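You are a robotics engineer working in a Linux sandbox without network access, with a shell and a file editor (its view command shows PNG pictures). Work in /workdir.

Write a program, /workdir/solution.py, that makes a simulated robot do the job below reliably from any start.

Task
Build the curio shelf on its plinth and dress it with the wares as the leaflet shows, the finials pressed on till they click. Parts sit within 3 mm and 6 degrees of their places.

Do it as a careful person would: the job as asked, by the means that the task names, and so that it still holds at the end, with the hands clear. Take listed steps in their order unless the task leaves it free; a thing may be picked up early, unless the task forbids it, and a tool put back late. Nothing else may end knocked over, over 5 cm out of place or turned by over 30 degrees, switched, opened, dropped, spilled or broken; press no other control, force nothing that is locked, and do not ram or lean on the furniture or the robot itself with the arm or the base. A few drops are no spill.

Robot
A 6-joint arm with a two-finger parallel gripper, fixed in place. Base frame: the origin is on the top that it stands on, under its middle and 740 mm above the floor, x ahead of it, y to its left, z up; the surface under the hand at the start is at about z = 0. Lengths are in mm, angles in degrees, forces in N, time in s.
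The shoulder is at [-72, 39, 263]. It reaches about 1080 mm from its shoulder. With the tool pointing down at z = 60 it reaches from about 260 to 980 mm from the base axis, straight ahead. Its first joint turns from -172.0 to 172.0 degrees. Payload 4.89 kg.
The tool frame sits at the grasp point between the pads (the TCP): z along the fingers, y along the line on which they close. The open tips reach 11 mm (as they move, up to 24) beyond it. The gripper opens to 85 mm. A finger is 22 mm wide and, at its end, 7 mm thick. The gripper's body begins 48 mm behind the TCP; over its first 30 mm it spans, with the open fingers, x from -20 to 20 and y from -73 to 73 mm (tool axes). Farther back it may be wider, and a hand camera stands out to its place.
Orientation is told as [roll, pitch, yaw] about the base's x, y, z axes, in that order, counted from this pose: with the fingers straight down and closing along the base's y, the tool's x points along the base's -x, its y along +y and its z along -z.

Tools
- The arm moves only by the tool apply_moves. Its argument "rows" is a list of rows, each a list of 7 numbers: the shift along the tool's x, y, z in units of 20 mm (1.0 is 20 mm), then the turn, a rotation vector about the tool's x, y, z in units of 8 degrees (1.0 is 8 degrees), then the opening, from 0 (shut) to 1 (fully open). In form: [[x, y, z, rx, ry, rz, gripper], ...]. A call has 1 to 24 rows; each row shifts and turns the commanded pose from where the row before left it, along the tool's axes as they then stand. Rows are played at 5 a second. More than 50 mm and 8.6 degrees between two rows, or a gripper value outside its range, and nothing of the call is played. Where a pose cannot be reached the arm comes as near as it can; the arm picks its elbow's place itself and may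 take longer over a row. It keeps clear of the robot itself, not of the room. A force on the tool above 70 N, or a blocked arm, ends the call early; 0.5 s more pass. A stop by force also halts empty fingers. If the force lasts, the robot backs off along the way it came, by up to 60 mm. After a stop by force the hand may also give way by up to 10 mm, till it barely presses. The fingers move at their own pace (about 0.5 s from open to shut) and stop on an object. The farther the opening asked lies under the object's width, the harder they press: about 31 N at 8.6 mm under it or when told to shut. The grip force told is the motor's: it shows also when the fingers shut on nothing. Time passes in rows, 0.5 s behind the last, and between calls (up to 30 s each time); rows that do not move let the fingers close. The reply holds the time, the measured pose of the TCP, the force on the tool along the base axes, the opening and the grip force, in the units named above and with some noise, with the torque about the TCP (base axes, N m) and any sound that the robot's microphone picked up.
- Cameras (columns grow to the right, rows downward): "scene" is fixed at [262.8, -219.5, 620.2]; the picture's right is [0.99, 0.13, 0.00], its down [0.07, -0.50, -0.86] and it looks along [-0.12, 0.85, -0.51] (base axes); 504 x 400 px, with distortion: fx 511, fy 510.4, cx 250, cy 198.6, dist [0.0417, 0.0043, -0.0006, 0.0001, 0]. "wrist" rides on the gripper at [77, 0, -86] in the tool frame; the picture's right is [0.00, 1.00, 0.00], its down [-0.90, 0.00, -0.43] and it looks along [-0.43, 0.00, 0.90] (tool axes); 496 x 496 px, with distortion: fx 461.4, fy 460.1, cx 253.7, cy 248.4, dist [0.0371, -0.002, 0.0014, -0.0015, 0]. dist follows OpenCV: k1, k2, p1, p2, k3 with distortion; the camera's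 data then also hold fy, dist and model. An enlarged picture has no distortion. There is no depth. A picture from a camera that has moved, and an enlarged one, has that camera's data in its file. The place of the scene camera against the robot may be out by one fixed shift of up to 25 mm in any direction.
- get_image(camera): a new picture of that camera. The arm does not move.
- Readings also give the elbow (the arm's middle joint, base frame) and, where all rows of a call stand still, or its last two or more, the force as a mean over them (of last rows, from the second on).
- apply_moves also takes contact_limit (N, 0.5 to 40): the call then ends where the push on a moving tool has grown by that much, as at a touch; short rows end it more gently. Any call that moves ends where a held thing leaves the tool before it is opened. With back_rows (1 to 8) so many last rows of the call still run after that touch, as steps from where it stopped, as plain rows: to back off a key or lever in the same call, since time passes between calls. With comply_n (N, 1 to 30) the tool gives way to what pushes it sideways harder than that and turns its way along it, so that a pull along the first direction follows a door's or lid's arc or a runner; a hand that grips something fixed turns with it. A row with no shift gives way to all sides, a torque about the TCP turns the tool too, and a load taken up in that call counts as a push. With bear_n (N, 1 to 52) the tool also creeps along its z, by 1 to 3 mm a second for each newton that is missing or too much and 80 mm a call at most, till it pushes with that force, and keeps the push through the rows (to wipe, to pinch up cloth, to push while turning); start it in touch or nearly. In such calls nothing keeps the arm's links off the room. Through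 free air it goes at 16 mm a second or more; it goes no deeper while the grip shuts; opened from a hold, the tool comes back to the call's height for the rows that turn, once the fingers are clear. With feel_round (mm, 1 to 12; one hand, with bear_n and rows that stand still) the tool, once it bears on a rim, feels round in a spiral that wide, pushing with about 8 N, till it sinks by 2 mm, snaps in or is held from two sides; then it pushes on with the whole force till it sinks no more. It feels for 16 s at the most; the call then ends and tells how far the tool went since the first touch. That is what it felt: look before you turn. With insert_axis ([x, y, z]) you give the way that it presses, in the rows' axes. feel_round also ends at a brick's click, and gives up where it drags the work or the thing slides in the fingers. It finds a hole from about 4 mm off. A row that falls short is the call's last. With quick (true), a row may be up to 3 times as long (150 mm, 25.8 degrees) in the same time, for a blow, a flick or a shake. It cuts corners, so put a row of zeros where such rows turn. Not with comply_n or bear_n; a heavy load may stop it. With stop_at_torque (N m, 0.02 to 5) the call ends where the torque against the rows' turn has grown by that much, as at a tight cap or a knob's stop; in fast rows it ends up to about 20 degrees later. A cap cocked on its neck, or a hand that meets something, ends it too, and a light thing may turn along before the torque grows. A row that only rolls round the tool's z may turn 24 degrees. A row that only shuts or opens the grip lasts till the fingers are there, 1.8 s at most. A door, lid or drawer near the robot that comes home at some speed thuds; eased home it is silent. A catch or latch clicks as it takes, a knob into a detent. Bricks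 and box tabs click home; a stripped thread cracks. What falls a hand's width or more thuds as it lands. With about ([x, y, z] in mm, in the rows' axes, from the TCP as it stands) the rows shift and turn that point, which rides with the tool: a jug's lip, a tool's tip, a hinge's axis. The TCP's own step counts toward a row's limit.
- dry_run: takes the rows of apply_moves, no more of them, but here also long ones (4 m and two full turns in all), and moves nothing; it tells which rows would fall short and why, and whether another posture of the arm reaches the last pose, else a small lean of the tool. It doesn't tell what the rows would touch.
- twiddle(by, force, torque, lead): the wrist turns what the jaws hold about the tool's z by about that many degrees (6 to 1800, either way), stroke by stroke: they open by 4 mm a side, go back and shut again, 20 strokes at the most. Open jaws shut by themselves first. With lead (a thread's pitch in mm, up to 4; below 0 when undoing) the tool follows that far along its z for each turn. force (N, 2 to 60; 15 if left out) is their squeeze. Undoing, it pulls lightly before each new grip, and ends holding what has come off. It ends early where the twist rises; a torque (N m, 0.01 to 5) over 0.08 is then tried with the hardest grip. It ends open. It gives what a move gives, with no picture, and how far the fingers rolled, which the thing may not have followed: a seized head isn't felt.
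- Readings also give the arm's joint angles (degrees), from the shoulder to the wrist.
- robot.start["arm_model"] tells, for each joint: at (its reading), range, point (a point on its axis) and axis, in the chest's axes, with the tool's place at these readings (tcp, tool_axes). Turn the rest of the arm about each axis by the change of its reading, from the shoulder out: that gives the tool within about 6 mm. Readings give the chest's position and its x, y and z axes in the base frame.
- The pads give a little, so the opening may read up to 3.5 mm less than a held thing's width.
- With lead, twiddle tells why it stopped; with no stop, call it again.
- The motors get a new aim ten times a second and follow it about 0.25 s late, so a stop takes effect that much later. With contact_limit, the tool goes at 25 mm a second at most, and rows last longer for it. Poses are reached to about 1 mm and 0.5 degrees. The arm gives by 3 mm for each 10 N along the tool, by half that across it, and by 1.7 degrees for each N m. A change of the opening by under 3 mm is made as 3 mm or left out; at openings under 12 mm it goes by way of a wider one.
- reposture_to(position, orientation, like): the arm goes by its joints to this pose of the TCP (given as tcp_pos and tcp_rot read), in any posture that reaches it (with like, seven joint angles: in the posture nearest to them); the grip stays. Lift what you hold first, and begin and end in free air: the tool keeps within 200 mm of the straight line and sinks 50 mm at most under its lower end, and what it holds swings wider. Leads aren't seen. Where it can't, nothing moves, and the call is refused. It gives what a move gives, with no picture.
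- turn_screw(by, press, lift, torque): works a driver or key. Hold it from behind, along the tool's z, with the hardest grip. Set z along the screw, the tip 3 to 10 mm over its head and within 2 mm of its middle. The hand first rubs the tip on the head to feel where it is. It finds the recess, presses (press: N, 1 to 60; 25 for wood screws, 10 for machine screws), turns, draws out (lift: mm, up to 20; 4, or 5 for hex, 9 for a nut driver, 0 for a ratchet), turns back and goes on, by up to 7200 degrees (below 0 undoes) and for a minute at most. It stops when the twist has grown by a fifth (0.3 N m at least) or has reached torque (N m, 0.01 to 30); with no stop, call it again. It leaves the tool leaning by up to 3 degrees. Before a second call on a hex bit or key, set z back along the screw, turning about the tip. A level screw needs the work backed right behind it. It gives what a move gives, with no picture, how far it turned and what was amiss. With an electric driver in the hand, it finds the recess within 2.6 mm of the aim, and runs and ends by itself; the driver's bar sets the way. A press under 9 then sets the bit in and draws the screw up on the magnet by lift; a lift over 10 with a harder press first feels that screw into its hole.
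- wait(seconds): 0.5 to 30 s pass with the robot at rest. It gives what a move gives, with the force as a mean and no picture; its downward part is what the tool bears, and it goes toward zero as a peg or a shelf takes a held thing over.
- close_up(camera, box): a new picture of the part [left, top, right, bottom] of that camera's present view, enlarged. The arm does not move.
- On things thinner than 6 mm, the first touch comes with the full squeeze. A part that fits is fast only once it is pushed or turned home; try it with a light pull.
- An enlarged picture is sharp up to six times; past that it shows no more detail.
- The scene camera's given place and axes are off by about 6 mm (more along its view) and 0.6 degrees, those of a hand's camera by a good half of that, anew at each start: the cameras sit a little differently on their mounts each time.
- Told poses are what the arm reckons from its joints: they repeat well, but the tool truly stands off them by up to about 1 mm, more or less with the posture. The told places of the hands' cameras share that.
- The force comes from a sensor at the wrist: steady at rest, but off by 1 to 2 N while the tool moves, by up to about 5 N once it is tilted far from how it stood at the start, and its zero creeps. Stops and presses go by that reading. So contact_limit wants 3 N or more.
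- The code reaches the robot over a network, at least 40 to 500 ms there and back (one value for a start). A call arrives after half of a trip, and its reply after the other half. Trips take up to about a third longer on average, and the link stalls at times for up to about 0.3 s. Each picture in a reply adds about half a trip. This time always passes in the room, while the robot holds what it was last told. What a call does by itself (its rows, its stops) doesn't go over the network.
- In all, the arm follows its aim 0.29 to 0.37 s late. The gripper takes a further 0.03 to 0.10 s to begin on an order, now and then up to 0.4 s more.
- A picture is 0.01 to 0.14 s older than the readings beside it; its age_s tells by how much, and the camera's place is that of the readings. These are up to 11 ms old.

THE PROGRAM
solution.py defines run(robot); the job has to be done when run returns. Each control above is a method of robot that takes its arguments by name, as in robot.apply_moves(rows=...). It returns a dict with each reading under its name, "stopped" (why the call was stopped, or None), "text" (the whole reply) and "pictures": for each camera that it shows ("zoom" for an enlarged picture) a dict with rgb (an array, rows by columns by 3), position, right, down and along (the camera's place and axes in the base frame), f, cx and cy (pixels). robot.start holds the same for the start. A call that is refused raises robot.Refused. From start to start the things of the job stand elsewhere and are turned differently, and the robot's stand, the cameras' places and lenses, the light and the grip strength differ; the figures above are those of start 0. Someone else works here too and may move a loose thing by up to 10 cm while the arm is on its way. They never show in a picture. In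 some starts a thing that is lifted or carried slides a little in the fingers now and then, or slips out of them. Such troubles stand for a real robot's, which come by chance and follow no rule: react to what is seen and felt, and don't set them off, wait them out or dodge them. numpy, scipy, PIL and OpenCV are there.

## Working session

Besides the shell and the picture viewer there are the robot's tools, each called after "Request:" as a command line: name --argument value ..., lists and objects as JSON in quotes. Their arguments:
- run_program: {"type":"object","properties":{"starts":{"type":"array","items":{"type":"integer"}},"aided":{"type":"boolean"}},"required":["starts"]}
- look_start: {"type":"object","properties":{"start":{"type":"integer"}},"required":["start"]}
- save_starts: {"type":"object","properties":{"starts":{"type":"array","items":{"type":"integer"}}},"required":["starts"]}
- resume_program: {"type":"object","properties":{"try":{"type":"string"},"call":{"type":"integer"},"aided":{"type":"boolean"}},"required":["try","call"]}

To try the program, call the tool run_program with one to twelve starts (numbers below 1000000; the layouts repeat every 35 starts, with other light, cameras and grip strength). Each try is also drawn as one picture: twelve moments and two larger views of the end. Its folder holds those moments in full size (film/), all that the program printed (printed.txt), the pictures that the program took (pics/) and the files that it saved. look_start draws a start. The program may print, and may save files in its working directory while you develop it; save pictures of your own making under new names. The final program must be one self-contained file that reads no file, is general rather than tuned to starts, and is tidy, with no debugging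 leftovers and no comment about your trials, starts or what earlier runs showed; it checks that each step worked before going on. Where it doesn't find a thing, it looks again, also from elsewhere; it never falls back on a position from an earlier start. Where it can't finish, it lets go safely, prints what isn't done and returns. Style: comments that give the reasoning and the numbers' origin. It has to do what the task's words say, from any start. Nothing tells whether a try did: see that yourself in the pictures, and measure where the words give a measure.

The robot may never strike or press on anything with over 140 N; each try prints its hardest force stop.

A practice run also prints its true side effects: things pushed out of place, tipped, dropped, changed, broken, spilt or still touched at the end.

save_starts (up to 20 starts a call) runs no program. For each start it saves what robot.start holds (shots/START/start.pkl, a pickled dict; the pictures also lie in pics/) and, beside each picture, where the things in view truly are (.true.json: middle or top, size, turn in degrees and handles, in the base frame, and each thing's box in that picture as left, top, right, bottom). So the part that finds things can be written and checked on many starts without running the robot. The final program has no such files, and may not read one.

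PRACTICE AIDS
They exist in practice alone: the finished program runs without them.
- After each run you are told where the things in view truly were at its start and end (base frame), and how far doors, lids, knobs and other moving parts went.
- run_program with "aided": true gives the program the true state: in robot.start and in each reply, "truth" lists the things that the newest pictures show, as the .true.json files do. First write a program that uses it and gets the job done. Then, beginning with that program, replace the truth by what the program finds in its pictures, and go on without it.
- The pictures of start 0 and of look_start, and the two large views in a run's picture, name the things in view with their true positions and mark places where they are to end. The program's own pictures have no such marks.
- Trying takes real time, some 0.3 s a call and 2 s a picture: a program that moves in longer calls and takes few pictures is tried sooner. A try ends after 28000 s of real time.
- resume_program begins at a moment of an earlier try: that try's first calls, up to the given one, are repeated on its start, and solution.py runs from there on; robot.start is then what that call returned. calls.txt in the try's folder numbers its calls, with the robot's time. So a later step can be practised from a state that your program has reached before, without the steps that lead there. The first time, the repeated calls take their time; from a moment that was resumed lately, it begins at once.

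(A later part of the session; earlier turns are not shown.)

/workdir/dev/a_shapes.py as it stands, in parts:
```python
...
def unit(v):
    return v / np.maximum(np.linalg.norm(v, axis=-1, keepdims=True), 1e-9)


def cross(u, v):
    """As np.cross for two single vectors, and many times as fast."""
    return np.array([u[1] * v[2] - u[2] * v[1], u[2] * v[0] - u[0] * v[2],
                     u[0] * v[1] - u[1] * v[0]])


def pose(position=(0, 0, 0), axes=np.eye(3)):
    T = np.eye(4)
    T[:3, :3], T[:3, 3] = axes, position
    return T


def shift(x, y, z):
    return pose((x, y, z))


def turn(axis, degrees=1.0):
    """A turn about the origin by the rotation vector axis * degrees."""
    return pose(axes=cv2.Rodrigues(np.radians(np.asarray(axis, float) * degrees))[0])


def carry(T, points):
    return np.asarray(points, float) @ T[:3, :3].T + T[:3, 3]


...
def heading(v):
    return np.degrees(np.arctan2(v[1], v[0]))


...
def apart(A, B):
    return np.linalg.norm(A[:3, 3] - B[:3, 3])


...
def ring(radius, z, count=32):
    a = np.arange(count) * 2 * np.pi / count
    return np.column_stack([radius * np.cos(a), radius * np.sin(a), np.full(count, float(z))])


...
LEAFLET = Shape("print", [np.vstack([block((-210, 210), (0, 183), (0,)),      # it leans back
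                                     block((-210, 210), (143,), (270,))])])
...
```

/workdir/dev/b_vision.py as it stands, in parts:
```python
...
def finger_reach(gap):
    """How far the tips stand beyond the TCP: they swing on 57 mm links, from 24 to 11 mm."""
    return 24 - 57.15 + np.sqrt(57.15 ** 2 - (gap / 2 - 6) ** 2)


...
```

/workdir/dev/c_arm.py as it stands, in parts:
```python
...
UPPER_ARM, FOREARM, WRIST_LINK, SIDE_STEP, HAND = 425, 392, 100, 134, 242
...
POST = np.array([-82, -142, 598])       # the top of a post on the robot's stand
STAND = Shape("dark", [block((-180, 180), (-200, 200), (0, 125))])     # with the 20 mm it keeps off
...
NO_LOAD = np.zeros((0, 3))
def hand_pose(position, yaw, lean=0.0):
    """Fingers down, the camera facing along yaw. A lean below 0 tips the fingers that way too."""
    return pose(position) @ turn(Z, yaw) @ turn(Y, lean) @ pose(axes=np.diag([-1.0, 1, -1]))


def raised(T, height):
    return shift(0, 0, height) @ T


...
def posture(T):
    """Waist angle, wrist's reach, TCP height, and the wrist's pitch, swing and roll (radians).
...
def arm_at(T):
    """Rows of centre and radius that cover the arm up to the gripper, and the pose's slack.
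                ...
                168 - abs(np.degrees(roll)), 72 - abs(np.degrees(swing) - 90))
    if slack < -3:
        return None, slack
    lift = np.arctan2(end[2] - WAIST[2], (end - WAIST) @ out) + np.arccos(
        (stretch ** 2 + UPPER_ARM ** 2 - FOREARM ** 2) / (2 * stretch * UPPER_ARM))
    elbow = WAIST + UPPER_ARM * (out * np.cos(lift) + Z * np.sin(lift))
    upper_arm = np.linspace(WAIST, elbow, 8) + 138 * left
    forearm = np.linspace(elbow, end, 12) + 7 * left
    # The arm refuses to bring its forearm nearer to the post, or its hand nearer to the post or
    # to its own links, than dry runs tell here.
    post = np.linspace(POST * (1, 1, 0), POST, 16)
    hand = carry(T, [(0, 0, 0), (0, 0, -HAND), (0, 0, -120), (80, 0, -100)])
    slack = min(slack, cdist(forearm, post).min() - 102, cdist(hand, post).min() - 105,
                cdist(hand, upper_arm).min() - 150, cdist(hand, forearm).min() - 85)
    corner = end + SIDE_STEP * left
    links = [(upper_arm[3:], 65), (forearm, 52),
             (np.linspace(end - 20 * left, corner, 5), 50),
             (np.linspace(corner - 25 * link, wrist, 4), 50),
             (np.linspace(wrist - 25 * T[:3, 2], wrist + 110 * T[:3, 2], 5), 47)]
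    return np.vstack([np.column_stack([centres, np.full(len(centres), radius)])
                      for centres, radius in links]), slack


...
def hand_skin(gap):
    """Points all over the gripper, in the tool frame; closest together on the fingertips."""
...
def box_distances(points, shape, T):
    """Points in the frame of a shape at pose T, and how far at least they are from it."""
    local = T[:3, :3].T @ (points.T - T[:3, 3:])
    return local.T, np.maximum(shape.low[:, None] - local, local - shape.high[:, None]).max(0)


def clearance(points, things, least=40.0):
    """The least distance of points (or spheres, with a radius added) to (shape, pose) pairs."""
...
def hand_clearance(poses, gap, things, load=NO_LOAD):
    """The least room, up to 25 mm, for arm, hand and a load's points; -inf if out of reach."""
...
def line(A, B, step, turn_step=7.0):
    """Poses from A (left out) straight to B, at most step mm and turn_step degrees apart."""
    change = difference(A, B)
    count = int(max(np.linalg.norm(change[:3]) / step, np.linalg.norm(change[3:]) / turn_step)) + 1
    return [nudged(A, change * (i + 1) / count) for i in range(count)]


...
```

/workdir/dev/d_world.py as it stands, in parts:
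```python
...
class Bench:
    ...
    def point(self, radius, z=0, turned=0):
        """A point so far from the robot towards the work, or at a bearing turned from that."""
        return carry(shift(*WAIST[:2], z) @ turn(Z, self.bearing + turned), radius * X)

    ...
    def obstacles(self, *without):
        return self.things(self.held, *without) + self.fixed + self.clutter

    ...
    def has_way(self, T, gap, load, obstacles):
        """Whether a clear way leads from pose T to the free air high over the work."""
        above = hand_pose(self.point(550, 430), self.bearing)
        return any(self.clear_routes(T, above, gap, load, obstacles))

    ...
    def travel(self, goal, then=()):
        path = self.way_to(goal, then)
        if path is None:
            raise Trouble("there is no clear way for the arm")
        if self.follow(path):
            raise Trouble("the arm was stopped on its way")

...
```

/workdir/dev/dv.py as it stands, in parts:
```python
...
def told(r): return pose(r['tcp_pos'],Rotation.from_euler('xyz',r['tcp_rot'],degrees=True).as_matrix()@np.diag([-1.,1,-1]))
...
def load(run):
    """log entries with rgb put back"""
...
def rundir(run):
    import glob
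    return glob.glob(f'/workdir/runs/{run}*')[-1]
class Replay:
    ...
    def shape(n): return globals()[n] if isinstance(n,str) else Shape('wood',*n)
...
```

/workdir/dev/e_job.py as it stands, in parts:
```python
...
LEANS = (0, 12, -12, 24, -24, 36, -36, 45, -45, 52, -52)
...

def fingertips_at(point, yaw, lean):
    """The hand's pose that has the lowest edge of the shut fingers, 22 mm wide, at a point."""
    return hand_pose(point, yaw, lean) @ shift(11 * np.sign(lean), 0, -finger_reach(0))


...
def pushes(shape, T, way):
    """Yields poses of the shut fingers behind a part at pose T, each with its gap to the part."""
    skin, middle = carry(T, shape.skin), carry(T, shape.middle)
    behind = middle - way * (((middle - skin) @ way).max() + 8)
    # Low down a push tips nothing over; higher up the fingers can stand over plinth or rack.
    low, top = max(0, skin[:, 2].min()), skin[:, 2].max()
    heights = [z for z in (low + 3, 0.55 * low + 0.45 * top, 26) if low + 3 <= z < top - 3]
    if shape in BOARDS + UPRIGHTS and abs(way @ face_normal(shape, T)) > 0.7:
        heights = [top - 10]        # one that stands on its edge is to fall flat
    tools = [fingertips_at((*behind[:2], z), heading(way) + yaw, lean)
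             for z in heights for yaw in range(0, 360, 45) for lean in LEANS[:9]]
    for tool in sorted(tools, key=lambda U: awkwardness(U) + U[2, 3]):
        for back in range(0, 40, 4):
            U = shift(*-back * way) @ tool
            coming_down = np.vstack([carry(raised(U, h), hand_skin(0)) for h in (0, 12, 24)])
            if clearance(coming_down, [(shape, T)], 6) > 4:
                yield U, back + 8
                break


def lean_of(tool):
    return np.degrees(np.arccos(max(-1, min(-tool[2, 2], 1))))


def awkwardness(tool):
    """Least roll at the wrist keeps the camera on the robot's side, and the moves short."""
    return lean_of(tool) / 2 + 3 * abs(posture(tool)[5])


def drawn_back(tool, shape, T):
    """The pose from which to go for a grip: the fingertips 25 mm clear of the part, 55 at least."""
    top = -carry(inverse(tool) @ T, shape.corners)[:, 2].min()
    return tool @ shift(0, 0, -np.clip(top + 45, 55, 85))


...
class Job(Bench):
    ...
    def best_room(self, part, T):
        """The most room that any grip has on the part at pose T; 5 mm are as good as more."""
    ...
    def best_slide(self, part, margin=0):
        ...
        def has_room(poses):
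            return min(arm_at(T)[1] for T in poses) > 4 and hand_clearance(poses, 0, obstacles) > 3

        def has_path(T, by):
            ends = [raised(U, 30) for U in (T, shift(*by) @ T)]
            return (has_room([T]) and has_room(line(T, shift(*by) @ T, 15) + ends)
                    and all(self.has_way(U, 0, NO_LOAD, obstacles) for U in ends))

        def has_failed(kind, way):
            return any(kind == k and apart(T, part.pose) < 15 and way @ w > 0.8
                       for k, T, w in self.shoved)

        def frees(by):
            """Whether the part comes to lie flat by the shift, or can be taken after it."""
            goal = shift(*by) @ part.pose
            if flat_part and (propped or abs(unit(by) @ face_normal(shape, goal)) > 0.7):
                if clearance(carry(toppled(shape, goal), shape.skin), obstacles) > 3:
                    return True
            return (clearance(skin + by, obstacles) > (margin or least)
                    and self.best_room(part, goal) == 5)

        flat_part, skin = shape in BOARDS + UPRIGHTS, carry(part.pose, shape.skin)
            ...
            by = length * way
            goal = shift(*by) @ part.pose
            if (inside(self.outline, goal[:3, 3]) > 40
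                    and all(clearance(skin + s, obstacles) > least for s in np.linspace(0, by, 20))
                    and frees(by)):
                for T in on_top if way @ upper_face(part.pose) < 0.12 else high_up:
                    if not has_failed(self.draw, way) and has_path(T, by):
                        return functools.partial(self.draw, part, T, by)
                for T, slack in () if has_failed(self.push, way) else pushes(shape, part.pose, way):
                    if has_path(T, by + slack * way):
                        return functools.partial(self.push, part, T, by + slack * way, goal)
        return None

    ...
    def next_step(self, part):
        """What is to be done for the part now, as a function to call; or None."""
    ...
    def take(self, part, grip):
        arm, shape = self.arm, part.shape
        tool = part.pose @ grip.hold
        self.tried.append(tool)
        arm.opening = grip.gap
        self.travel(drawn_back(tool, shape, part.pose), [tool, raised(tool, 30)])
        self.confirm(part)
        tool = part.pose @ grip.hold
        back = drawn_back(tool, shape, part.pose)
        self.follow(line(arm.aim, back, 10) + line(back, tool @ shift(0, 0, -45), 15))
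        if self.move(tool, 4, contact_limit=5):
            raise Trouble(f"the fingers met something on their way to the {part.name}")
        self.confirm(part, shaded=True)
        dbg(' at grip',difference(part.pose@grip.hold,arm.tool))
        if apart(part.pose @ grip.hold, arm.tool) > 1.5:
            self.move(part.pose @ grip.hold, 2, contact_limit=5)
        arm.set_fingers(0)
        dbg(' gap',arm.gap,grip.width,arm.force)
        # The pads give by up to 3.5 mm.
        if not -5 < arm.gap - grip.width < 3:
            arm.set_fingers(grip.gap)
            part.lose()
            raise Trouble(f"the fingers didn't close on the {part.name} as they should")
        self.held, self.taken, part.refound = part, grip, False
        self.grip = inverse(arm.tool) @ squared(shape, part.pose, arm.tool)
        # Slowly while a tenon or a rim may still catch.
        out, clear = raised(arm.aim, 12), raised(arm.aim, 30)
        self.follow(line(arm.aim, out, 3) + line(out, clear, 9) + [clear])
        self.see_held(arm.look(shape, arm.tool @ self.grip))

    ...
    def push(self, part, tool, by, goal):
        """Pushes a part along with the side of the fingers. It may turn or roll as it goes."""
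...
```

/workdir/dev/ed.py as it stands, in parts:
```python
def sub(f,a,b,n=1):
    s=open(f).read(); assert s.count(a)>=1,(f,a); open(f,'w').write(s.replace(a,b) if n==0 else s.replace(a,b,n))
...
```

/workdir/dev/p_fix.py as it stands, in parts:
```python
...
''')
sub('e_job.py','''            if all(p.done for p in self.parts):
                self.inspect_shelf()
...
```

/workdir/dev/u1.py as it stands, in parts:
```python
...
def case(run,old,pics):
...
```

```bash
cd /workdir/dev; cat ed.py; cat > /tmp/e1.py <<'EOF'
from ed import *
sub('e_job.py','''def fingertips_at(point, yaw, lean):
    """The hand's pose that has the lowest edge of the shut fingers, 22 mm wide, at a point."""
    return hand_pose(point, yaw, lean) @ shift(11 * np.sign(lean), 0, -finger_reach(0))
''','''def fingertips_at(point, yaw, lean, roll=0):
    """The hand's pose that has the lowest edge of the shut fingers, 22 by 15 mm, at a point."""
    return (hand_pose(point, yaw, lean) @ turn(X, roll)
            @ shift(11 * np.sign(lean), -7.5 * np.sign(roll), -finger_reach(0)))
''')
sub('e_job.py','''    tools = [fingertips_at((*behind[:2], z), heading(way) + yaw, lean)
             for z in heights for yaw in range(0, 360, 45) for lean in LEANS[:9]]
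    for tool in sorted(tools, key=lambda U: awkwardness(U) + U[2, 3]):
        for back in range(0, 40, 4):
''','''    tools = [fingertips_at((*behind[:2], z), heading(way) + yaw, lean, roll) for z in heights
             for yaw in range(0, 360, 45) for lean in LEANS[:9] for roll in (0, 25, -25)]
    within_reach = [U for U in tools if arm_at(U)[1] > 0]
    for tool in sorted(within_reach, key=lambda U: awkwardness(U) + U[2, 3]):
        for back in range(0, 40, 4):
''')
sub('e_job.py','''            return (clearance(skin + by, obstacles) > (margin or least)
                    and self.best_room(part, goal) == 5)
''','''            return (clearance(skin + by, obstacles, 50) > (margin or least)
                    and self.best_room(part, goal) == 5)

        @functools.cache
        def from_behind(*way):
            return [push for push in pushes(shape, part.pose, np.array(way)) if has_room(push[:1])]
''')
sub('e_job.py','''                for T, slack in () if has_failed(self.push, way) else pushes(shape, part.pose, way):
''','''                for T, slack in () if has_failed(self.push, way) else from_behind(*way):
''')
sub('e_job.py','''            return (has_room([T]) and has_room(line(T, shift(*by) @ T, 15) + ends)
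                    and all(self.has_way(U, 0, NO_LOAD, obstacles) for U in ends))
''','''            return (has_room(ends) and has_room(line(T, shift(*by) @ T, 15))
                    and all(self.has_way(U, 0, NO_LOAD, obstacles) for U in ends))
''')
EOF
python3 /tmp/e1.py 2>&1 || PYTHONPATH=. python3 /tmp/e1.py; cat build.sh; cat u6.py | head -40
```

```text
def sub(f,a,b,n=1):
    s=open(f).read(); assert s.count(a)>=1,(f,a); open(f,'w').write(s.replace(a,b) if n==0 else s.replace(a,b,n))
def cut(f,a,b,new):
    s=open(f).read(); i=s.index(a); j=s.index(b,i) if b else len(s); open(f,'w').write(s[:i]+new+s[j:])
Traceback (most recent call last):
  File "/tmp/e1.py", line 1, in <module>
    from ed import *
ModuleNotFoundError: No module named 'ed'
#!/bin/bash
# build.sh file... : dev build with the logging wrapper
cd /workdir/dev; cat a_shapes.py b_vision.py c_arm.py "$@" wrap.py > ../solution.py; python3 -m py_compile ../solution.py
from u4 import *
D=[]
for T,n,t in R:
    v=verdict(n,t); q=terms(T)
    if q is not None and q[0]>3 and q[1]>2 and q[2]>10 and np.degrees(posture(T)[0])>-106: D.append((T,v in('ok','okend'),q))
print(len(D),sum(not d[1] for d in D),[np.round(d[2]).tolist() for d in D if not d[1]])
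S=[(STAND,np.eye(4))]; out=[]
bad=np.array([not d[1] for d in D])
for y in (0,20,35,50,70):
  for z in (0,-20,-40,-60,-80,-100,-120,-150):
    c=np.array([clearance(carry(T,[(0,y,z),(0,-y,z)]),S,300) for T,_,_ in D])
    for k in (0,1,2):
        r=np.sort(c[bad])[-1-k]; out.append((int((c[~bad]<=r).sum()),k,y,z,round(r,1)))
for k in (0,1,2): print([o for o in sorted(out) if o[1]==k][:6])
```

```bash
cd /workdir/dev; cat > /tmp/e2.py <<'EOF'
from ed import *
sub('c_arm.py','''    # The arm refuses to bring its forearm nearer to the post, or its hand nearer to the post or
    # to its own links, than dry runs tell here.
    post = np.linspace(POST * (1, 1, 0), POST, 16)
    hand = carry(T, [(0, 0, 0), (0, 0, -HAND), (0, 0, -120), (80, 0, -100)])
    slack = min(slack, cdist(forearm, post).min() - 102, cdist(hand, post).min() - 105,
                cdist(hand, upper_arm).min() - 150, cdist(hand, forearm).min() - 85)
''','''    # The arm refuses to bring its forearm nearer to the post, or its hand nearer to the post, the
    # stand or its own links, than dry runs tell here.
    post = np.linspace(POST * (1, 1, 0), POST, 16)
    hand = carry(T, [(0, 0, 0), (0, 0, -HAND), (0, 0, -120), (80, 0, -100)])
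    knuckles = carry(T, [(0, 70, -40), (0, -70, -40)])
    slack = min(slack, cdist(forearm, post).min() - 102, cdist(hand, post).min() - 105,
                cdist(hand, upper_arm).min() - 150, cdist(hand, forearm).min() - 85,
                box_distances(knuckles, STAND, np.eye(4))[1].min() - 17)
''')
EOF
PYTHONPATH=. python3 /tmp/e2.py; ./build.sh d_world.py e_job.py; cat > u7.py <<'EOF'
from u1 import *
def show(s):
    if not s: return None
    a=s.args
    if s.func.__name__=='push': return 'push',a[1][:3,3].round(),np.degrees(posture(a[1])[3:]).round(),round(lean_of(a[1])),a[2].round(),'slack',round(arm_at(a[1])[1])
    return s.func.__name__,a[-1],np.degrees(posture(a[0].pose@a[1].hold)[3:]).round()
a=(('079_start351','076_start316',(770,773,776,780)),('079_start355','076_start320',(639,644)))[int(sys.argv[1])]
j,p=case(*a)
for i in range(3):
    t=time.time(); print('room',j.best_room(p,p.pose)); s=j.next_step(p); print(show(s),time.time()-t)
    if not s or s.func.__name__!='push': break
    p.pose=s.args[3]; print(' ->',carry(p.pose,p.shape.middle).round())
EOF
export OMP_NUM_THREADS=1; (timeout 400 python3 u7.py 0 > /tmp/o0 2>&1 &  timeout 400 python3 u7.py 1 > /tmp/o1 2>&1; wait); cat /tmp/o0 /tmp/o1 | cut -c1-260
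```

```text
079_start351 [ -10.71 -263.66    8.87] [ -14.35 -255.41    7.52] -2.272846729191102 0.9911118918975356
room 0
('push', array([  18., -251.,   28.]), array([ 40., 123., -55.]), 50, array([-38., -16.,   0.]), 'slack', 9) 3.8369524478912354
 -> [ -37. -265.    8.]
room 5
('bring', <bound method Job.put_aside of <dv.Job object at 0x7f1ace1ac980>>, array([ 17., 132., 115.])) 10.256615161895752
079_start355 [ 989.41 -205.12    7.17] [ 989.54 -200.95    7.46] 111.57189651220808 1.0
room 0
None 72.2422308921814
```

```bash
cd /workdir/dev; export OMP_NUM_THREADS=1; cat > u8.py <<'EOF'
from u1 import *
j,p=case('079_start355','076_start320',(639,644))
ob=j.obstacles(p); skin=carry(p.pose,p.shape.skin); mid=carry(p.pose,p.shape.middle)
print('leaflet',j.leaflet.pose[:3,3],heading(j.leaflet.pose[:3,0]),carry(j.leaflet.pose,LEAFLET.corners).round(),'outline',j.outline.round().tolist())
for way in carry(turn(Z, heading(p.pose[:3,0])), ring(1,0,16)):
    free=next((L for L in (25,45,70,100,140) if all(clearance(skin+s,ob)>5 for s in np.linspace(0,L*way,10)) and j.best_room(p,shift(*L*way)@p.pose)==5),None)
    if free is None: print(round(heading(way)),'never free'); continue
    best=[]
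    behind=mid-way*(((mid-skin)@way).max()+8)
    for z in (3,7):
      for yaw in range(0,360,15):
        for lean in range(-60,61,12):
          for roll in (0,15,-15,30,-30,45,-45):
            T=fingertips_at((*behind[:2],z),heading(way)+yaw,lean,roll); sl=arm_at(T)[1]
            if sl>4 and arm_at(raised(T,30))[1]>4:
                best.append((round(hand_clearance([T,raised(T,30)],0,ob),1),round(sl),z,yaw,lean,roll,round(lean_of(T))))
    print(round(heading(way)),free,sorted(best)[::-1][:3],flush=True)
EOF
timeout 500 python3 u8.py | cut -c1-400; grep -n "LEAFLET" -B1 -A6 a_shapes.py | head -40
```

```text
079_start355 [ 989.41 -205.12    7.17] [ 989.54 -200.95    7.46] 111.57189651220808 1.0
leaflet [759.28 -61.07   0.  ] -44.702481644959605 [[ 610.   87.    0.]
 [ 739.  217.    0.]
 [ 909. -209.    0.]
 [1037.  -79.    0.]
 [ 711.  188.  270.]
 [1009. -107.  270.]] outline [[-178.0, -27.0], [627.0, -826.0], [1209.0, -239.0], [404.0, 560.0]]
-64 never free
-41 never free
-19 never free
4 never free
26 never free
49 never free
71 never free
94 never free
116 never free
139 never free
161 never free
-176 never free
-154 70 [(np.float64(-2.3), 6, 7, 135, -12, -15, 19), (np.float64(-3.6), 5, 3, 135, -12, -15, 19), (np.float64(-5.4), 16, 7, 165, -24, -15, 28)]
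-131 70 [(np.float64(-1.3), 16, 7, 255, -12, 30, 32), (np.float64(-1.3), 16, 7, 75, 12, -30, 32), (np.float64(-2.0), 17, 7, 90, 0, -30, 30)]
-109 45 [(np.float64(-0.6), 7, 7, 240, -12, 30, 32), (np.float64(-0.6), 7, 7, 60, 12, -30, 32), (np.float64(-1.0), 9, 7, 75, 0, -30, 30)]
-86 never free
302-    [(ring(3.2, 0), -Z)])
303:LEAFLET = Shape("print", [np.vstack([block((-210, 210), (0, 183), (0,)),      # it leans back
304-                                     block((-210, 210), (143,), (270,))])])
305:LEAFLET_FOOT = Shape("print", [block((-210, 210), (0, 40), (0, 4))])
306-
307-# The rack holds the uprights 32 mm apart, in this order, with their shoulders 18 mm up.
308-RACK_ORDER = (TALLEST, TALL, MEDIUM, SHORT, MEDIUM, SHORT)
309-RACK_PLACES = [shift(32 * i - 80, 0, 18) for i in range(6)]
310-RACK = Shape("table", [block((-95.5, 95.5), (-32, 32), (0, 18))],
311-             [slot(T[0, 3], 18, play=0.8) for T in RACK_PLACES])
```

```bash
cd /workdir/dev; export OMP_NUM_THREADS=1; cat > u9.py <<'EOF'
from u1 import *
j,p=case('079_start355','076_start320',(639,644))
ob=j.obstacles(p); skin=carry(p.pose,p.shape.skin); mid=carry(p.pose,p.shape.middle)
for h,z,yaw,lean,roll in ((-109,7,240,-12,30),(-131,7,255,-12,30),(-154,7,135,-12,-15)):
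    way=carry(turn(Z,h),X); behind=mid-way*(((mid-skin)@way).max()+8)
    T=fingertips_at((*behind[:2],z),heading(way)+yaw,lean,roll)
    print(h,T[:3,3].round(),T[:3,2].round(2))
    for i,o in enumerate(ob):
        c=hand_clearance([T],0,[o])
        if c<20:
            sp=arm_at(T)[0]; sk=carry(T,hand_skin(0))
            d=[clearance(s[None]+(0,0,0,8),[o]) for s in sp]; k=int(np.argmin(d))
            e=[clearance(s[None],[o]) for s in sk]; m=int(np.argmin(e))
            print('  ',i,type(o[0]).__name__,getattr(o[0],'colour',None),o[1][:3,3].round(),'c %.1f'%c,'arm',k,len(sp),sp[k].round(),round(d[k],1),'skin',hand_skin(0)[m].round(),round(e[m],1))
print([round(j.best_room(p,shift(*carry(turn(Z,h),L*X))@p.pose),1) for h in (-86,-64,-41,-19) for L in (25,45,70)])
EOF
timeout 500 python3 u9.py | cut -c1-300; ls /workdir/runs/079_start355/ /workdir/runs/079_start355/film
```

```text
079_start355 [ 989.41 -205.12    7.17] [ 989.54 -200.95    7.46] 111.57189651220808 1.0
-109 [ 988. -183.   33.] [ 0.26  0.46 -0.85]
   2 Shape print [759. -61.   0.] c 6.8 arm 30 31 [ 954. -244.  145.   47.] 6.8 skin [-48. -17. -82.] 11.9
   13 Shape wood [ 629. -261.  141.] c 17.5 arm 13 31 [ 685. -314.  259.   52.] 17.5 skin [-11.   0. -14.] 40.0
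   15 Shape wood [ 578. -211.  182.] c -0.4 arm 13 31 [ 685. -314.  259.   52.] -0.4 skin [-11.   0. -14.] 40.0
-131 [ 993. -187.   33.] [ 0.31  0.43 -0.85]
   2 Shape print [759. -61.   0.] c 7.3 arm 30 31 [ 951. -243.  145.   47.] 8.0 skin [-57. -17. -82.] 7.3
   13 Shape wood [ 629. -261.  141.] c 16.7 arm 13 31 [ 679. -311.  258.   52.] 16.7 skin [-11.   0. -14.] 40.0
   14 Shape blue [ 655. -287.  140.] c 15.2 arm 15 31 [ 740. -342.  238.   52.] 15.2 skin [-11.   0. -14.] 40.0
   15 Shape wood [ 578. -211.  182.] c -1.3 arm 13 31 [ 679. -311.  258.   52.] -1.3 skin [-11.   0. -14.] 40.0
-154 [1009. -195.   34.] [ 0.27  0.18 -0.94]
   2 Shape print [759. -61.   0.] c -2.5 arm 30 31 [ 973. -219.  158.   47.] -2.5 skin [ 20.  70. -80.] 5.8
   15 Shape wood [ 578. -211.  182.] c -2.0 arm 14 31 [ 737. -288.  257.   52.] -2.0 skin [-11.   0. -14.] 40.0
[0, 0, 0, 0, 0, 0, 0, 0, 0, 0, 0, 0]
/workdir/runs/079_start355/:
calls.txt
film
film.png
pics
printed.txt
solution.py

/workdir/runs/079_start355/film:
00_0s.png
01_58s.png
02_108s.png
03_136s.png
04_193s.png
05_269s.png
06_373s.png
07_516s.png
08_712s.png
09_831s.png
10_983s.png
11_1127s.png
```

View /workdir/runs/079_start355/film.png

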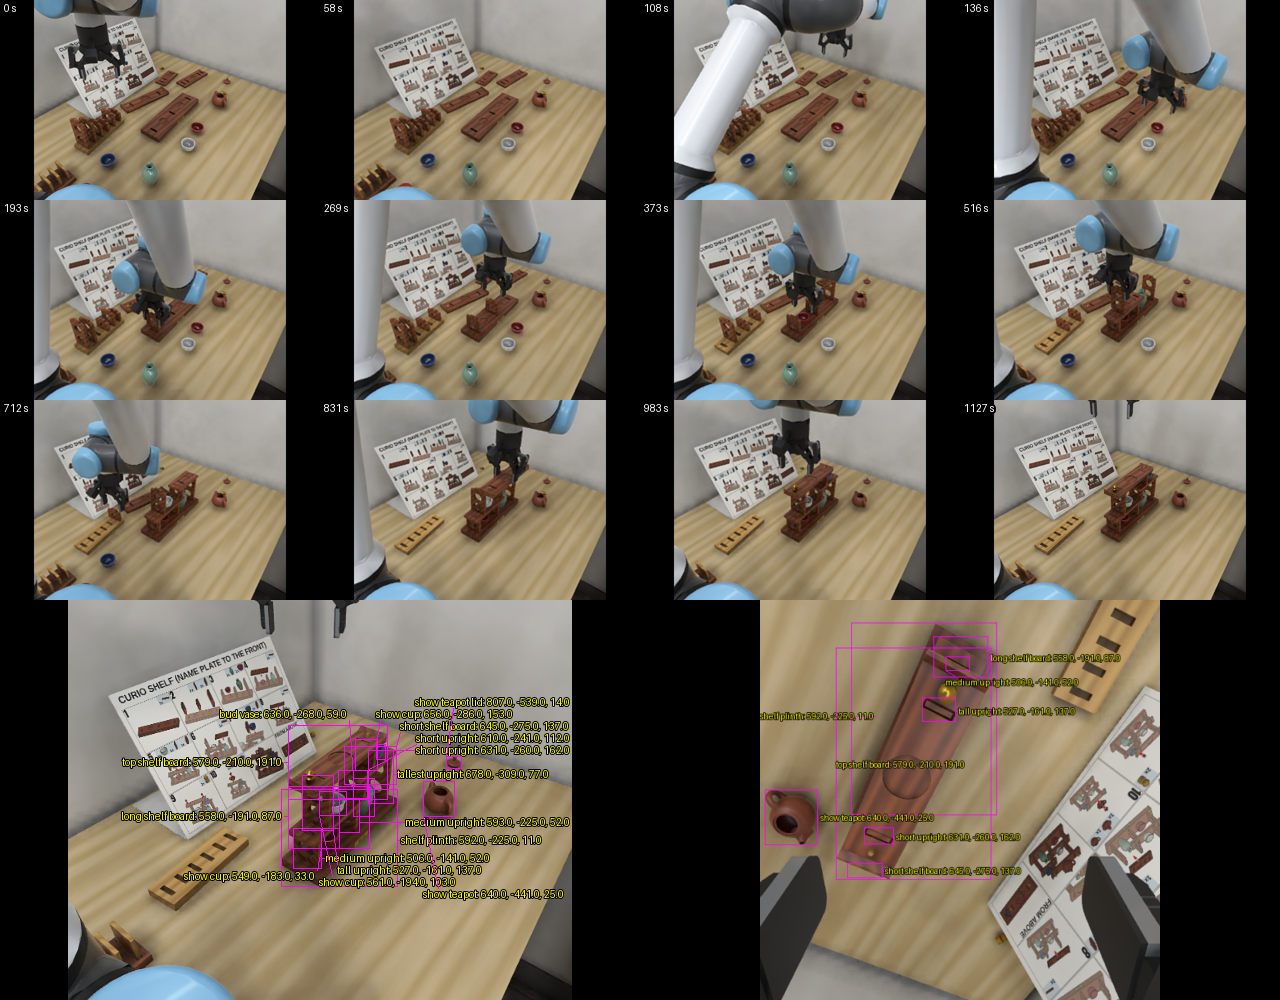

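View /workdir/start0/pics/000_scene.png

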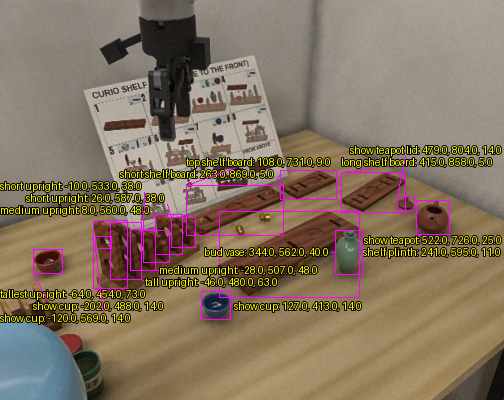

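```bash
cd /workdir/dev; sed -n 1,60p dv.py; ls ../runs/076_start320 ../runs/076_start320/film; head -5 ../runs/076_start320/calls.txt | cut -c1-200; cat wrap.py | head -70
```

```text
"""offline helpers"""
import pickle,time,sys,os,traceback
HERE=os.path.dirname(os.path.abspath(__file__))
for f in ('a_shapes.py','b_vision.py','c_arm.py','d_world.py','e_job.py'):
    if os.path.exists(f'{HERE}/{f}'): exec(compile(open(f'{HERE}/{f}').read(),f,'exec'))
from mont import mont
np.set_printoptions(precision=2,suppress=True,linewidth=200)
def told(r): return pose(r['tcp_pos'],Rotation.from_euler('xyz',r['tcp_rot'],degrees=True).as_matrix()@np.diag([-1.,1,-1]))
def oldviews(path,optics):
    return [View(p,r['finger_gap'],optics) for n,p,r,t in pickle.load(open(path,'rb')) if p is not None and n not in('grip','arm')]
def overlay(view,items,k=2,crop=None):
    im=cv2.resize(view.rgb[...,::-1].copy(),None,fx=k,fy=k,interpolation=cv2.INTER_CUBIC)
    allp=[]
    for j,(shape,T) in enumerate(items):
        idx=visible_edges(view,shape,T,[it for i,it in enumerate(items) if i!=j]); o=np.ones(len(idx),bool)
        if not len(idx): continue
        px=(view.project(carry(T,shape.point[idx]))[0]+.5)*k-.5
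        if j==0: allp=px
        for p,oo in zip(px,o): cv2.circle(im,(int(p[0]*8),int(p[1]*8)),8,(0,255,0) if oo else (255,255,0),-1,cv2.LINE_AA,3)
    c,_=cv2.findContours(cv2.resize(view.fingers,None,fx=k,fy=k),0,1); cv2.drawContours(im,c,-1,(255,0,255),1)
    if crop and len(allp):
        m=(allp.min(0)+allp.max(0))/2; h=(allp.max(0)-allp.min(0)).max()/2+crop
        x0,y0=np.maximum(m-h,0).astype(int); im=im[y0:int(m[1]+h),x0:int(m[0]+h)]
    return im
def load(run):
    """log entries with rgb put back"""
    import glob
    d=glob.glob(f'/workdir/runs/{run}')[-1]; L=pickle.load(open(d+'/log.pkl','rb'))
    fs=sorted(glob.glob(d+'/pics/*.png'),key=lambda f:(int(os.path.basename(f).split('_')[0]),f))
    ps=[p for n,kw,r in L for k,p in sorted(r['pictures'].items())]
    if len(fs)!=len(ps): print('pictures',len(fs),len(ps))
    for f,p in zip(fs,ps): p['rgb']=cv2.imread(f)[...,::-1].copy()
    return L
def views_of(L,optics):
    V={}; gap=85
    for i,(n,kw,r) in enumerate(L):
        gap=r.get('finger_gap',gap)
        if i:
            for p in r['pictures'].values():
                if 'rgb' in p: V[i]=View(p,gap,optics)
    return V
def truths(L):
    tr={}
    for n,kw,r in L:
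        for th in r.get('truth') or []: tr[(th['name'],tuple(th['centre']))]=th
    return list(tr.values())
def dbg(*a): print(*['%.2f'%x if isinstance(x,float) else x for x in a])

def dbgfit(*a): pass
def rundir(run):
    import glob
    return glob.glob(f'/workdir/runs/{run}*')[-1]
class Replay:
    def __init__(s,run):
        s.d=rundir(run); s.L=load(os.path.basename(s.d)); s.F=pickle.load(open(s.d+'/fits.pkl','rb')); s.op=Optics(); s.op.calibrated=True; s.V={}
        s.op.mount_error=s.F[-1]['mount']; s.op.table=s.F[-1]['table']
    def view(s,i):
        if i not in s.V:
            gap=next(r['finger_gap'] for n,kw,r in s.L[i::-1] if 'finger_gap' in r)
            s.V[i]=View(next(iter(s.L[i][2]['pictures'].values())),gap,s.op)
../runs/076_start320:
calls.txt
film
film.png
fits.pkl
log.pkl
pics
printed.txt
snaps.pkl
solution.py
trace.txt

../runs/076_start320/film:
00_0s.png
01_48s.png
02_113s.png
03_165s.png
04_261s.png
05_359s.png
06_554s.png
07_761s.png
08_938s.png
09_1097s.png
10_1372s.png
11_1556s.png
1 0.1 s get_image
2 0.2 s dry_run
3 3.6 s apply_moves
4 3.7 s get_image
5 3.8 s dry_run


# ---- DEV WRAPPER ----
import pickle, time, traceback
np.set_printoptions(precision=2,suppress=True,linewidth=200)
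class Logged:
    def __init__(s,robot): s.robot=robot; s.start=robot.start; s.Refused=robot.Refused; s.log=[('start',{},s.strip(robot.start))]
    @staticmethod
    def strip(r):
        r=dict(r); r['pictures']={k:{a:b for a,b in p.items() if a!='rgb'} for k,p in r.get('pictures',{}).items()}; return r
    def __getattr__(s,name):
        def call(**kw):
            r=getattr(s.robot,name)(**kw); s.log.append((name,kw,s.strip(r))); return r
        return call
_run=run
def run(robot):
    global LOG
    LOG=Logged(robot); t0=time.time()
    try: _run(LOG)
    except BaseException: print(' | '.join(l.strip() for l in traceback.format_exc().split('\n')[3:] if '~~' not in l and '^^' not in l)[-330:])
    finally:
        dbgsnap(JOB); pickle.dump(SNAPS,open('snaps.pkl','wb'))
        pickle.dump(LOG.log,open('log.pkl','wb')); pickle.dump(FITS,open('fits.pkl','wb')); open('trace.txt','w').write('\n'.join(TRACE))
        print('calls',len(LOG.log),'real %.0f cpu %.0f'%(time.time()-t0,time.process_time()))
TRACE=[]
def dbg(*a):
    TRACE.append('[%d] '%(len(LOG.log)-1)+' '.join('%.2f'%x if isinstance(x,float) else str(x) for x in a))
FITS=[]
def dbgname(shape):
    return next((k for k,v in globals().items() if v is shape),None) or (shape.solids,shape.rims)
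def dbgfit(views,shape,start,whiten,others,reach,T):
    if len(views)<3: FITS.append(dict(call=len(LOG.log)-1,calls=[v.call for v in views],shape=dbgname(shape),start=start,whiten=whiten,others=[(dbgname(s),U) for s,U in others],reach=reach,T=T,mount=views[0].optics.mount_error,table=views[0].optics.table))
_init=View.__init__
def _view_init(s,*a): _init(s,*a); s.call=len(LOG.log)-1
View.__init__=_view_init
def snapshot(job):
    a=job.arm
    return dict(call=len(LOG.log)-1,mount=a.optics.mount_error,table=a.optics.table,aim=a.aim,tool=a.tool,gap=a.gap,opening=a.opening,offset=a.offset,
        parts=[{k:v for k,v in vars(p).items() if k not in('shape','place')} for p in job.parts+[job.plinth,job.rack,job.leaflet]],
        held=job.parts.index(job.held) if job.held else None,grip=job.grip,outline=job.outline,bearing=job.bearing,shaken=job.shaken,
        fixed=[(s.colour,s.solids,T) for s,T in job.fixed],clutter=[(np.packbits(c.away==0),c.high[2]) for c,T in job.clutter])
def restore(job,S):
    a=job.arm; a.optics.mount_error,a.optics.table,a.optics.calibrated=S['mount'],S['table'],True
    a.aim,a.tool,a.gap,a.opening,a.offset=S['aim'],S['tool'],S['gap'],S['opening'],S['offset']
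    for p,d in zip(job.parts+[job.plinth,job.rack,job.leaflet],S['parts']): vars(p).update({k:v for k,v in d.items() if k!='place'})
    for p in job.parts:
        if p.stand is not None and abs(p.stand[0,0]-1)+abs(p.stand[1,3])>1e-9: p.stand=min(RACK_PLACES,key=lambda P:apart(job.rack.pose@P,p.stand))
    job.held=None if S['held'] is None else job.parts[S['held']]; job.grip=S['grip']; job.outline=S['outline']; job.bearing=S['bearing']; job.shaken=S.get('shaken',True)
    job.fixed=[(STAND,np.eye(4))]+list(walls(job.outline))
    job.clutter=[(Clutter(np.unpackbits(b).reshape(520,520)>0,h),np.eye(4)) for b,h in S['clutter']]
SNAPS=[]
def dbgsnap(job): SNAPS.append(snapshot(job))
_jinit=Job.__init__
def _job_init(s,arm):
    global JOB
    arm.robot.start['pictures'].setdefault('scene',dict(position=[0,0,900.],along=[1,0,-1.]))
    _jinit(s,arm); JOB=s
    if RESUME:
        import base64,zlib
        S=pickle.loads(zlib.decompress(base64.b64decode(RESUME))); s.survey=lambda: restore(s,S)
Job.__init__=_job_init
RESUME=None
```

```bash
cd /workdir/dev; export OMP_NUM_THREADS=1; cat > u10.py <<'EOF'
from dv import *
import glob
ims=[]
for run in ('076_start320','076_start316'):
    d=rundir(run); L=pickle.load(open(d+'/log.pkl','rb')); cam=L[0][2]['pictures']['scene']
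    ts=[(r['t'],told(r)) for n,kw,r in L if 'tcp_pos' in r and 't' in r]
    for f in sorted(glob.glob(d+'/film/*.png')):
        t=float(f.split('_')[-1][:-5]); near=[T for s,T in ts if abs(s-t)<1.6]
        if len(near)<2 or max(apart(near[0],T) for T in near)>8: continue
        im=cv2.imread(f); k=2; im=cv2.resize(im,None,fx=k,fy=k,interpolation=cv2.INTER_CUBIC)
        sp=arm_at(near[0])[0][5:17]; Rm=np.array([cam['right'],cam['down'],cam['along']])
        axis=unit(sp[-1,:3]-sp[0,:3]); n=0
        for s in sp:
            side=unit(cross(axis,s[:3]-cam['position']))
            for r,c in ((52,(0,0,255)),(40,(0,255,0))):
                for sg in (1,-1):
                    q=Rm@(s[:3]+sg*r*side-cam['position'])
                    if q[2]<50: continue
                    px=cv2.projectPoints(q[None],np.zeros(3),np.zeros(3),np.array([[cam['f'],0,cam['cx']],[0,cam.get('fy',cam['f']),cam['cy']],[0,0,1]]),np.array(cam['dist'],float))[0].ravel()*k
                    if 0<px[0]<im.shape[1] and 0<px[1]<im.shape[0]: n+=1; cv2.circle(im,tuple(int(v) for v in px),4,c,-1)
        print(f,n)
        if n>12: ims.append((n,im))
ims=[i for n,i in sorted(ims,key=lambda p:-p[0])][:4]
cv2.imwrite('../v/a.png',cv2.resize(np.vstack([np.hstack(ims[:2]),np.hstack((ims*2)[2:4])]),None,fx=.65,fy=.65,interpolation=cv2.INTER_AREA))
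EOF
python3 u10.py
```

```text
/workdir/runs/076_start320/film/03_165s.png 16
/workdir/runs/076_start320/film/04_261s.png 27
/workdir/runs/076_start320/film/10_1372s.png 16
/workdir/runs/076_start316/film/05_328s.png 48
/workdir/runs/076_start316/film/07_625s.png 45
```

View /workdir/v/a.png

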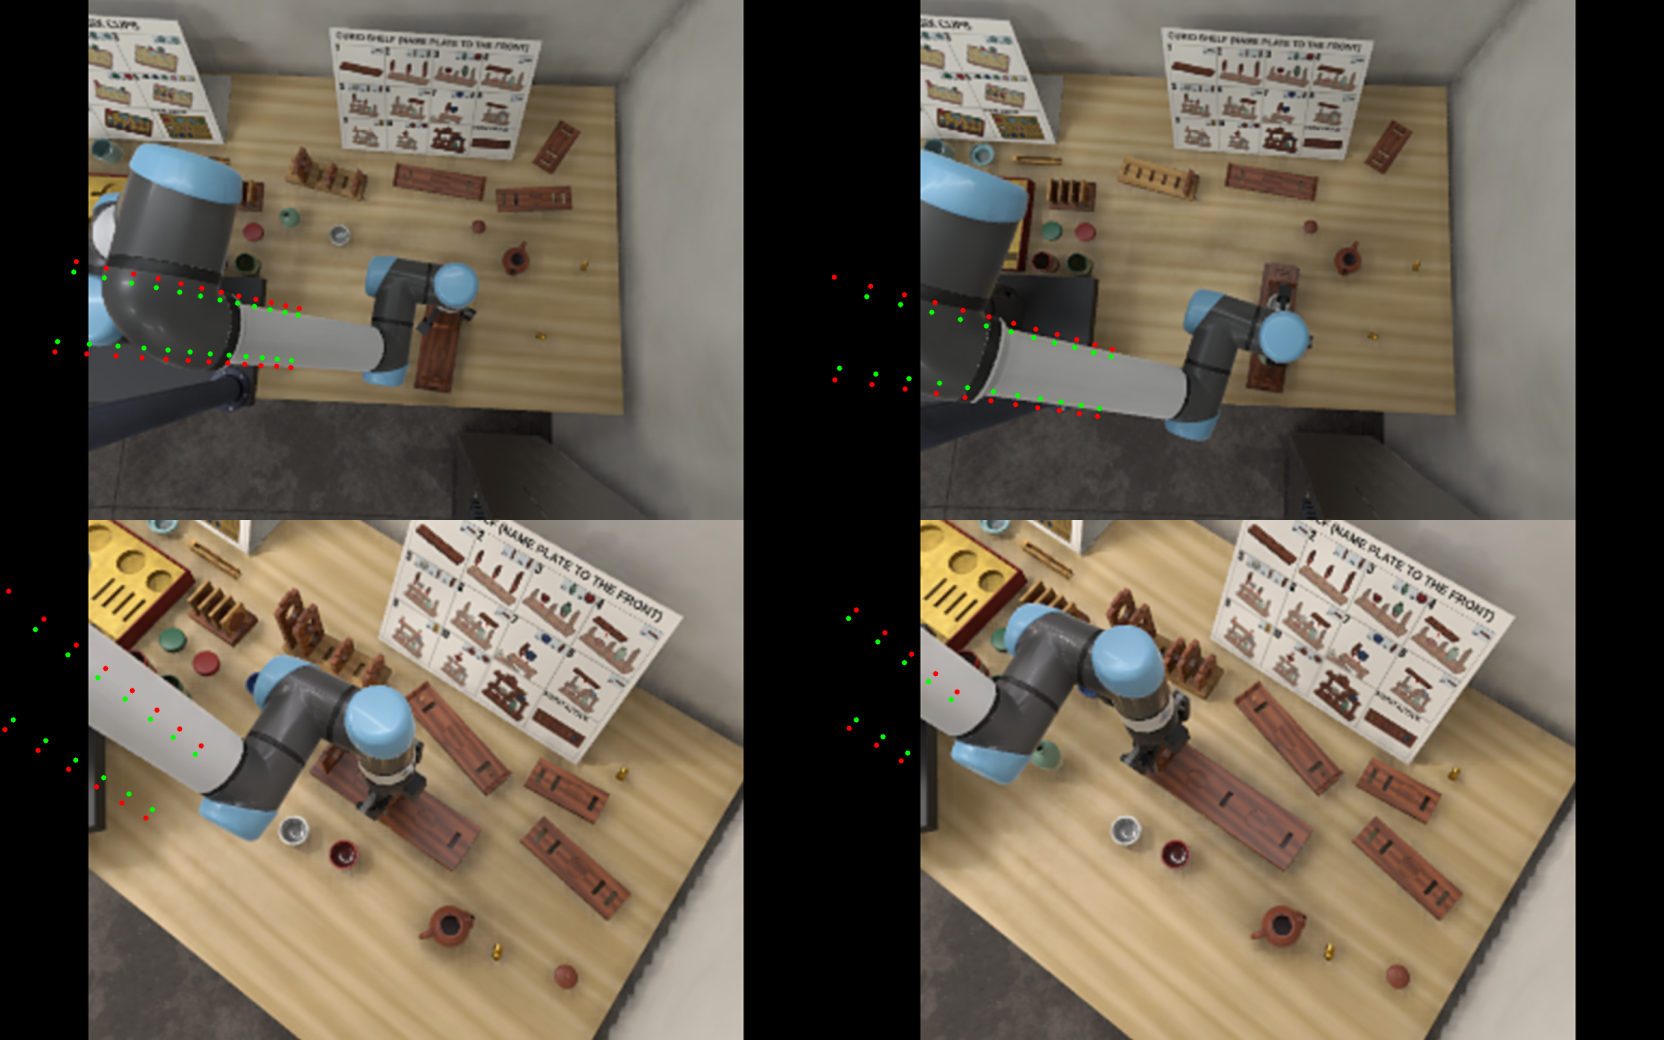

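```bash
cd /workdir/dev; cat > /tmp/e3.py <<'EOF'
from ed import *
sub('c_arm.py','''    links = [(upper_arm[3:], 65), (forearm, 52),
''','''    links = [(upper_arm[3:], 65), (forearm[:4], 52), (forearm[4:], 46),     # as pictures show them
''')
EOF
PYTHONPATH=. python3 /tmp/e3.py; export OMP_NUM_THREADS=1; timeout 400 python3 u7.py 1 2>&1 | cut -c1-260
```

```text
079_start355 [ 989.41 -205.12    7.17] [ 989.54 -200.95    7.46] 111.57189651220808 1.0
room 0
('push', array([1005., -187.,   33.]), array([  -7.,   63., -138.]), 28, array([-77., -38.,   0.]), 'slack', 5) 16.493683576583862
 -> [ 927. -232.    7.]
room 5
('bring', <bound method Job.put_aside of <dv.Job object at 0x7f72a0e90830>>, array([  -0.,   90., -135.])) 18.14267110824585
```

```bash
cd /workdir/dev; cat > /tmp/e4.py <<'EOF'
from ed import *
sub('e_job.py','''        self.tried.append(tool)
        arm.opening = grip.gap
        self.travel(drawn_back(tool, shape, part.pose), [tool, raised(tool, 30)])
''','''        self.tried += [tool] * 3        # a grip that the arm doesn't get to has no further tries
        arm.opening = grip.gap
        self.travel(drawn_back(tool, shape, part.pose), [tool, raised(tool, 30)])
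        del self.tried[-2:]
''')
EOF
PYTHONPATH=. python3 /tmp/e4.py; cat rs.py; sed -n 60,100p dv.py; for r in 080_start351 081_start351; do ls ../runs/$r; head -3 ../runs/$r/calls.txt; grep -n -m2 -i "resum\|repeat" ../runs/$r/calls.txt ../runs/$r/printed.txt; wc -l ../runs/$r/calls.txt; done; tail -3 ../runs/079_start351/calls.txt; tail -12 ../runs/079_start355/calls.txt; ls ../runs/079_start355/pics | tail -12
```

```text
"""rs.py RUN CALL : build, to resume from the last snapshot at or before CALL"""
import sys,pickle,glob,os,subprocess
S=pickle.load(open(glob.glob(f'/workdir/runs/{sys.argv[1]}*')[-1]+'/snaps.pkl','rb')); i=max(i for i,s in enumerate(S) if s['call']<=int(sys.argv[2]))
subprocess.run('./build.sh d_world.py e_job.py; python3 resume.py %s %d'%(sys.argv[1],i),shell=True)
            s.V[i]=View(next(iter(s.L[i][2]['pictures'].values())),gap,s.op)
        return s.V[i]
    @staticmethod
    def shape(n): return globals()[n] if isinstance(n,str) else Shape('wood',*n)
    def fits(s,lo,hi=None):
        return [dict(f,name=f['shape'] if isinstance(f['shape'],str) else 'frame',shape=s.shape(f['shape']),others=[(s.shape(n),U) for n,U in f['others']],views=[s.view(i) for i in f['calls']]) for f in s.F if lo<=f['call']<=(hi or lo)]
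def draw(view,shape,T,others,k=3,gain=1.0,crop=30):
    im=cv2.resize(view.rgb[...,::-1].copy(),None,fx=k,fy=k,interpolation=cv2.INTER_CUBIC); im=np.clip(im*gain,0,255).astype(np.uint8)
    s=EdgeSearch(view,shape,T,others,1.0)
    if len(s.points):
        ok=((np.abs(s.misses(T))<np.maximum(0.6*s.scale,1.3)[:,None])&(s.strength>0)).any(1); px=(s.pixels+.5)*k-.5
        for p,o in zip(px,ok): cv2.circle(im,(int(p[0]*8),int(p[1]*8)),10,(0,255,0) if o else (255,0,255),-1,cv2.LINE_AA,3)
        m=(px.min(0)+px.max(0))/2; h=(px.max(0)-px.min(0)).max()/2+crop*k
        x0,y0=np.maximum(m-h,0).astype(int); im=im[y0:int(m[1]+h),x0:int(m[0]+h)]
    return im

_w=open(HERE+'/wrap.py').read(); exec(_w[_w.index('def restore'):_w.index('SNAPS=[]')])
def dbgsnap(job): pass
class FakeArm:
    def __init__(s): s.robot=s; s.start={'pictures':{'scene':dict(position=[0,0,900.],along=[1,0,-1.])}}; s.optics=Optics()
    def reaches(s,poses): return True
def job_at(run,i=-1):
    S=pickle.load(open(rundir(run)+'/snaps.pkl','rb'))[i]; j=Job(FakeArm()); restore(j,S); return j
calls.txt
film
film.png
pics
printed.txt
solution.py
1 0.1 s get_image
2 1.4 s apply_moves
3 1.5 s dry_run
6 ../runs/080_start351/calls.txt
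calls.txt
film
film.png
pics
printed.txt
probe.pkl
solution.py
1 0.1 s get_image
2 1.9 s apply_moves
3 5.1 s apply_moves
695 ../runs/081_start351/calls.txt
845 1441.6 s get_image
846 1444.8 s dry_run
847 1449.4 s apply_moves
581 1067.1 s dry_run
582 1071.7 s apply_moves
583 1072.0 s get_image
584 1080.3 s dry_run
585 1083.5 s apply_moves
586 1083.8 s close_up
587 1084.4 s dry_run
588 1090.2 s apply_moves
589 1092.0 s apply_moves
590 1092.3 s close_up
591 1122.8 s dry_run
592 1127.1 s apply_moves
627_wrist.json
627_wrist.png
630_wrist.json
630_wrist.png
633_wrist.json
633_wrist.png
636_wrist.json
636_wrist.png
639_zoom.json
639_zoom.png
644_zoom.json
644_zoom.png
```

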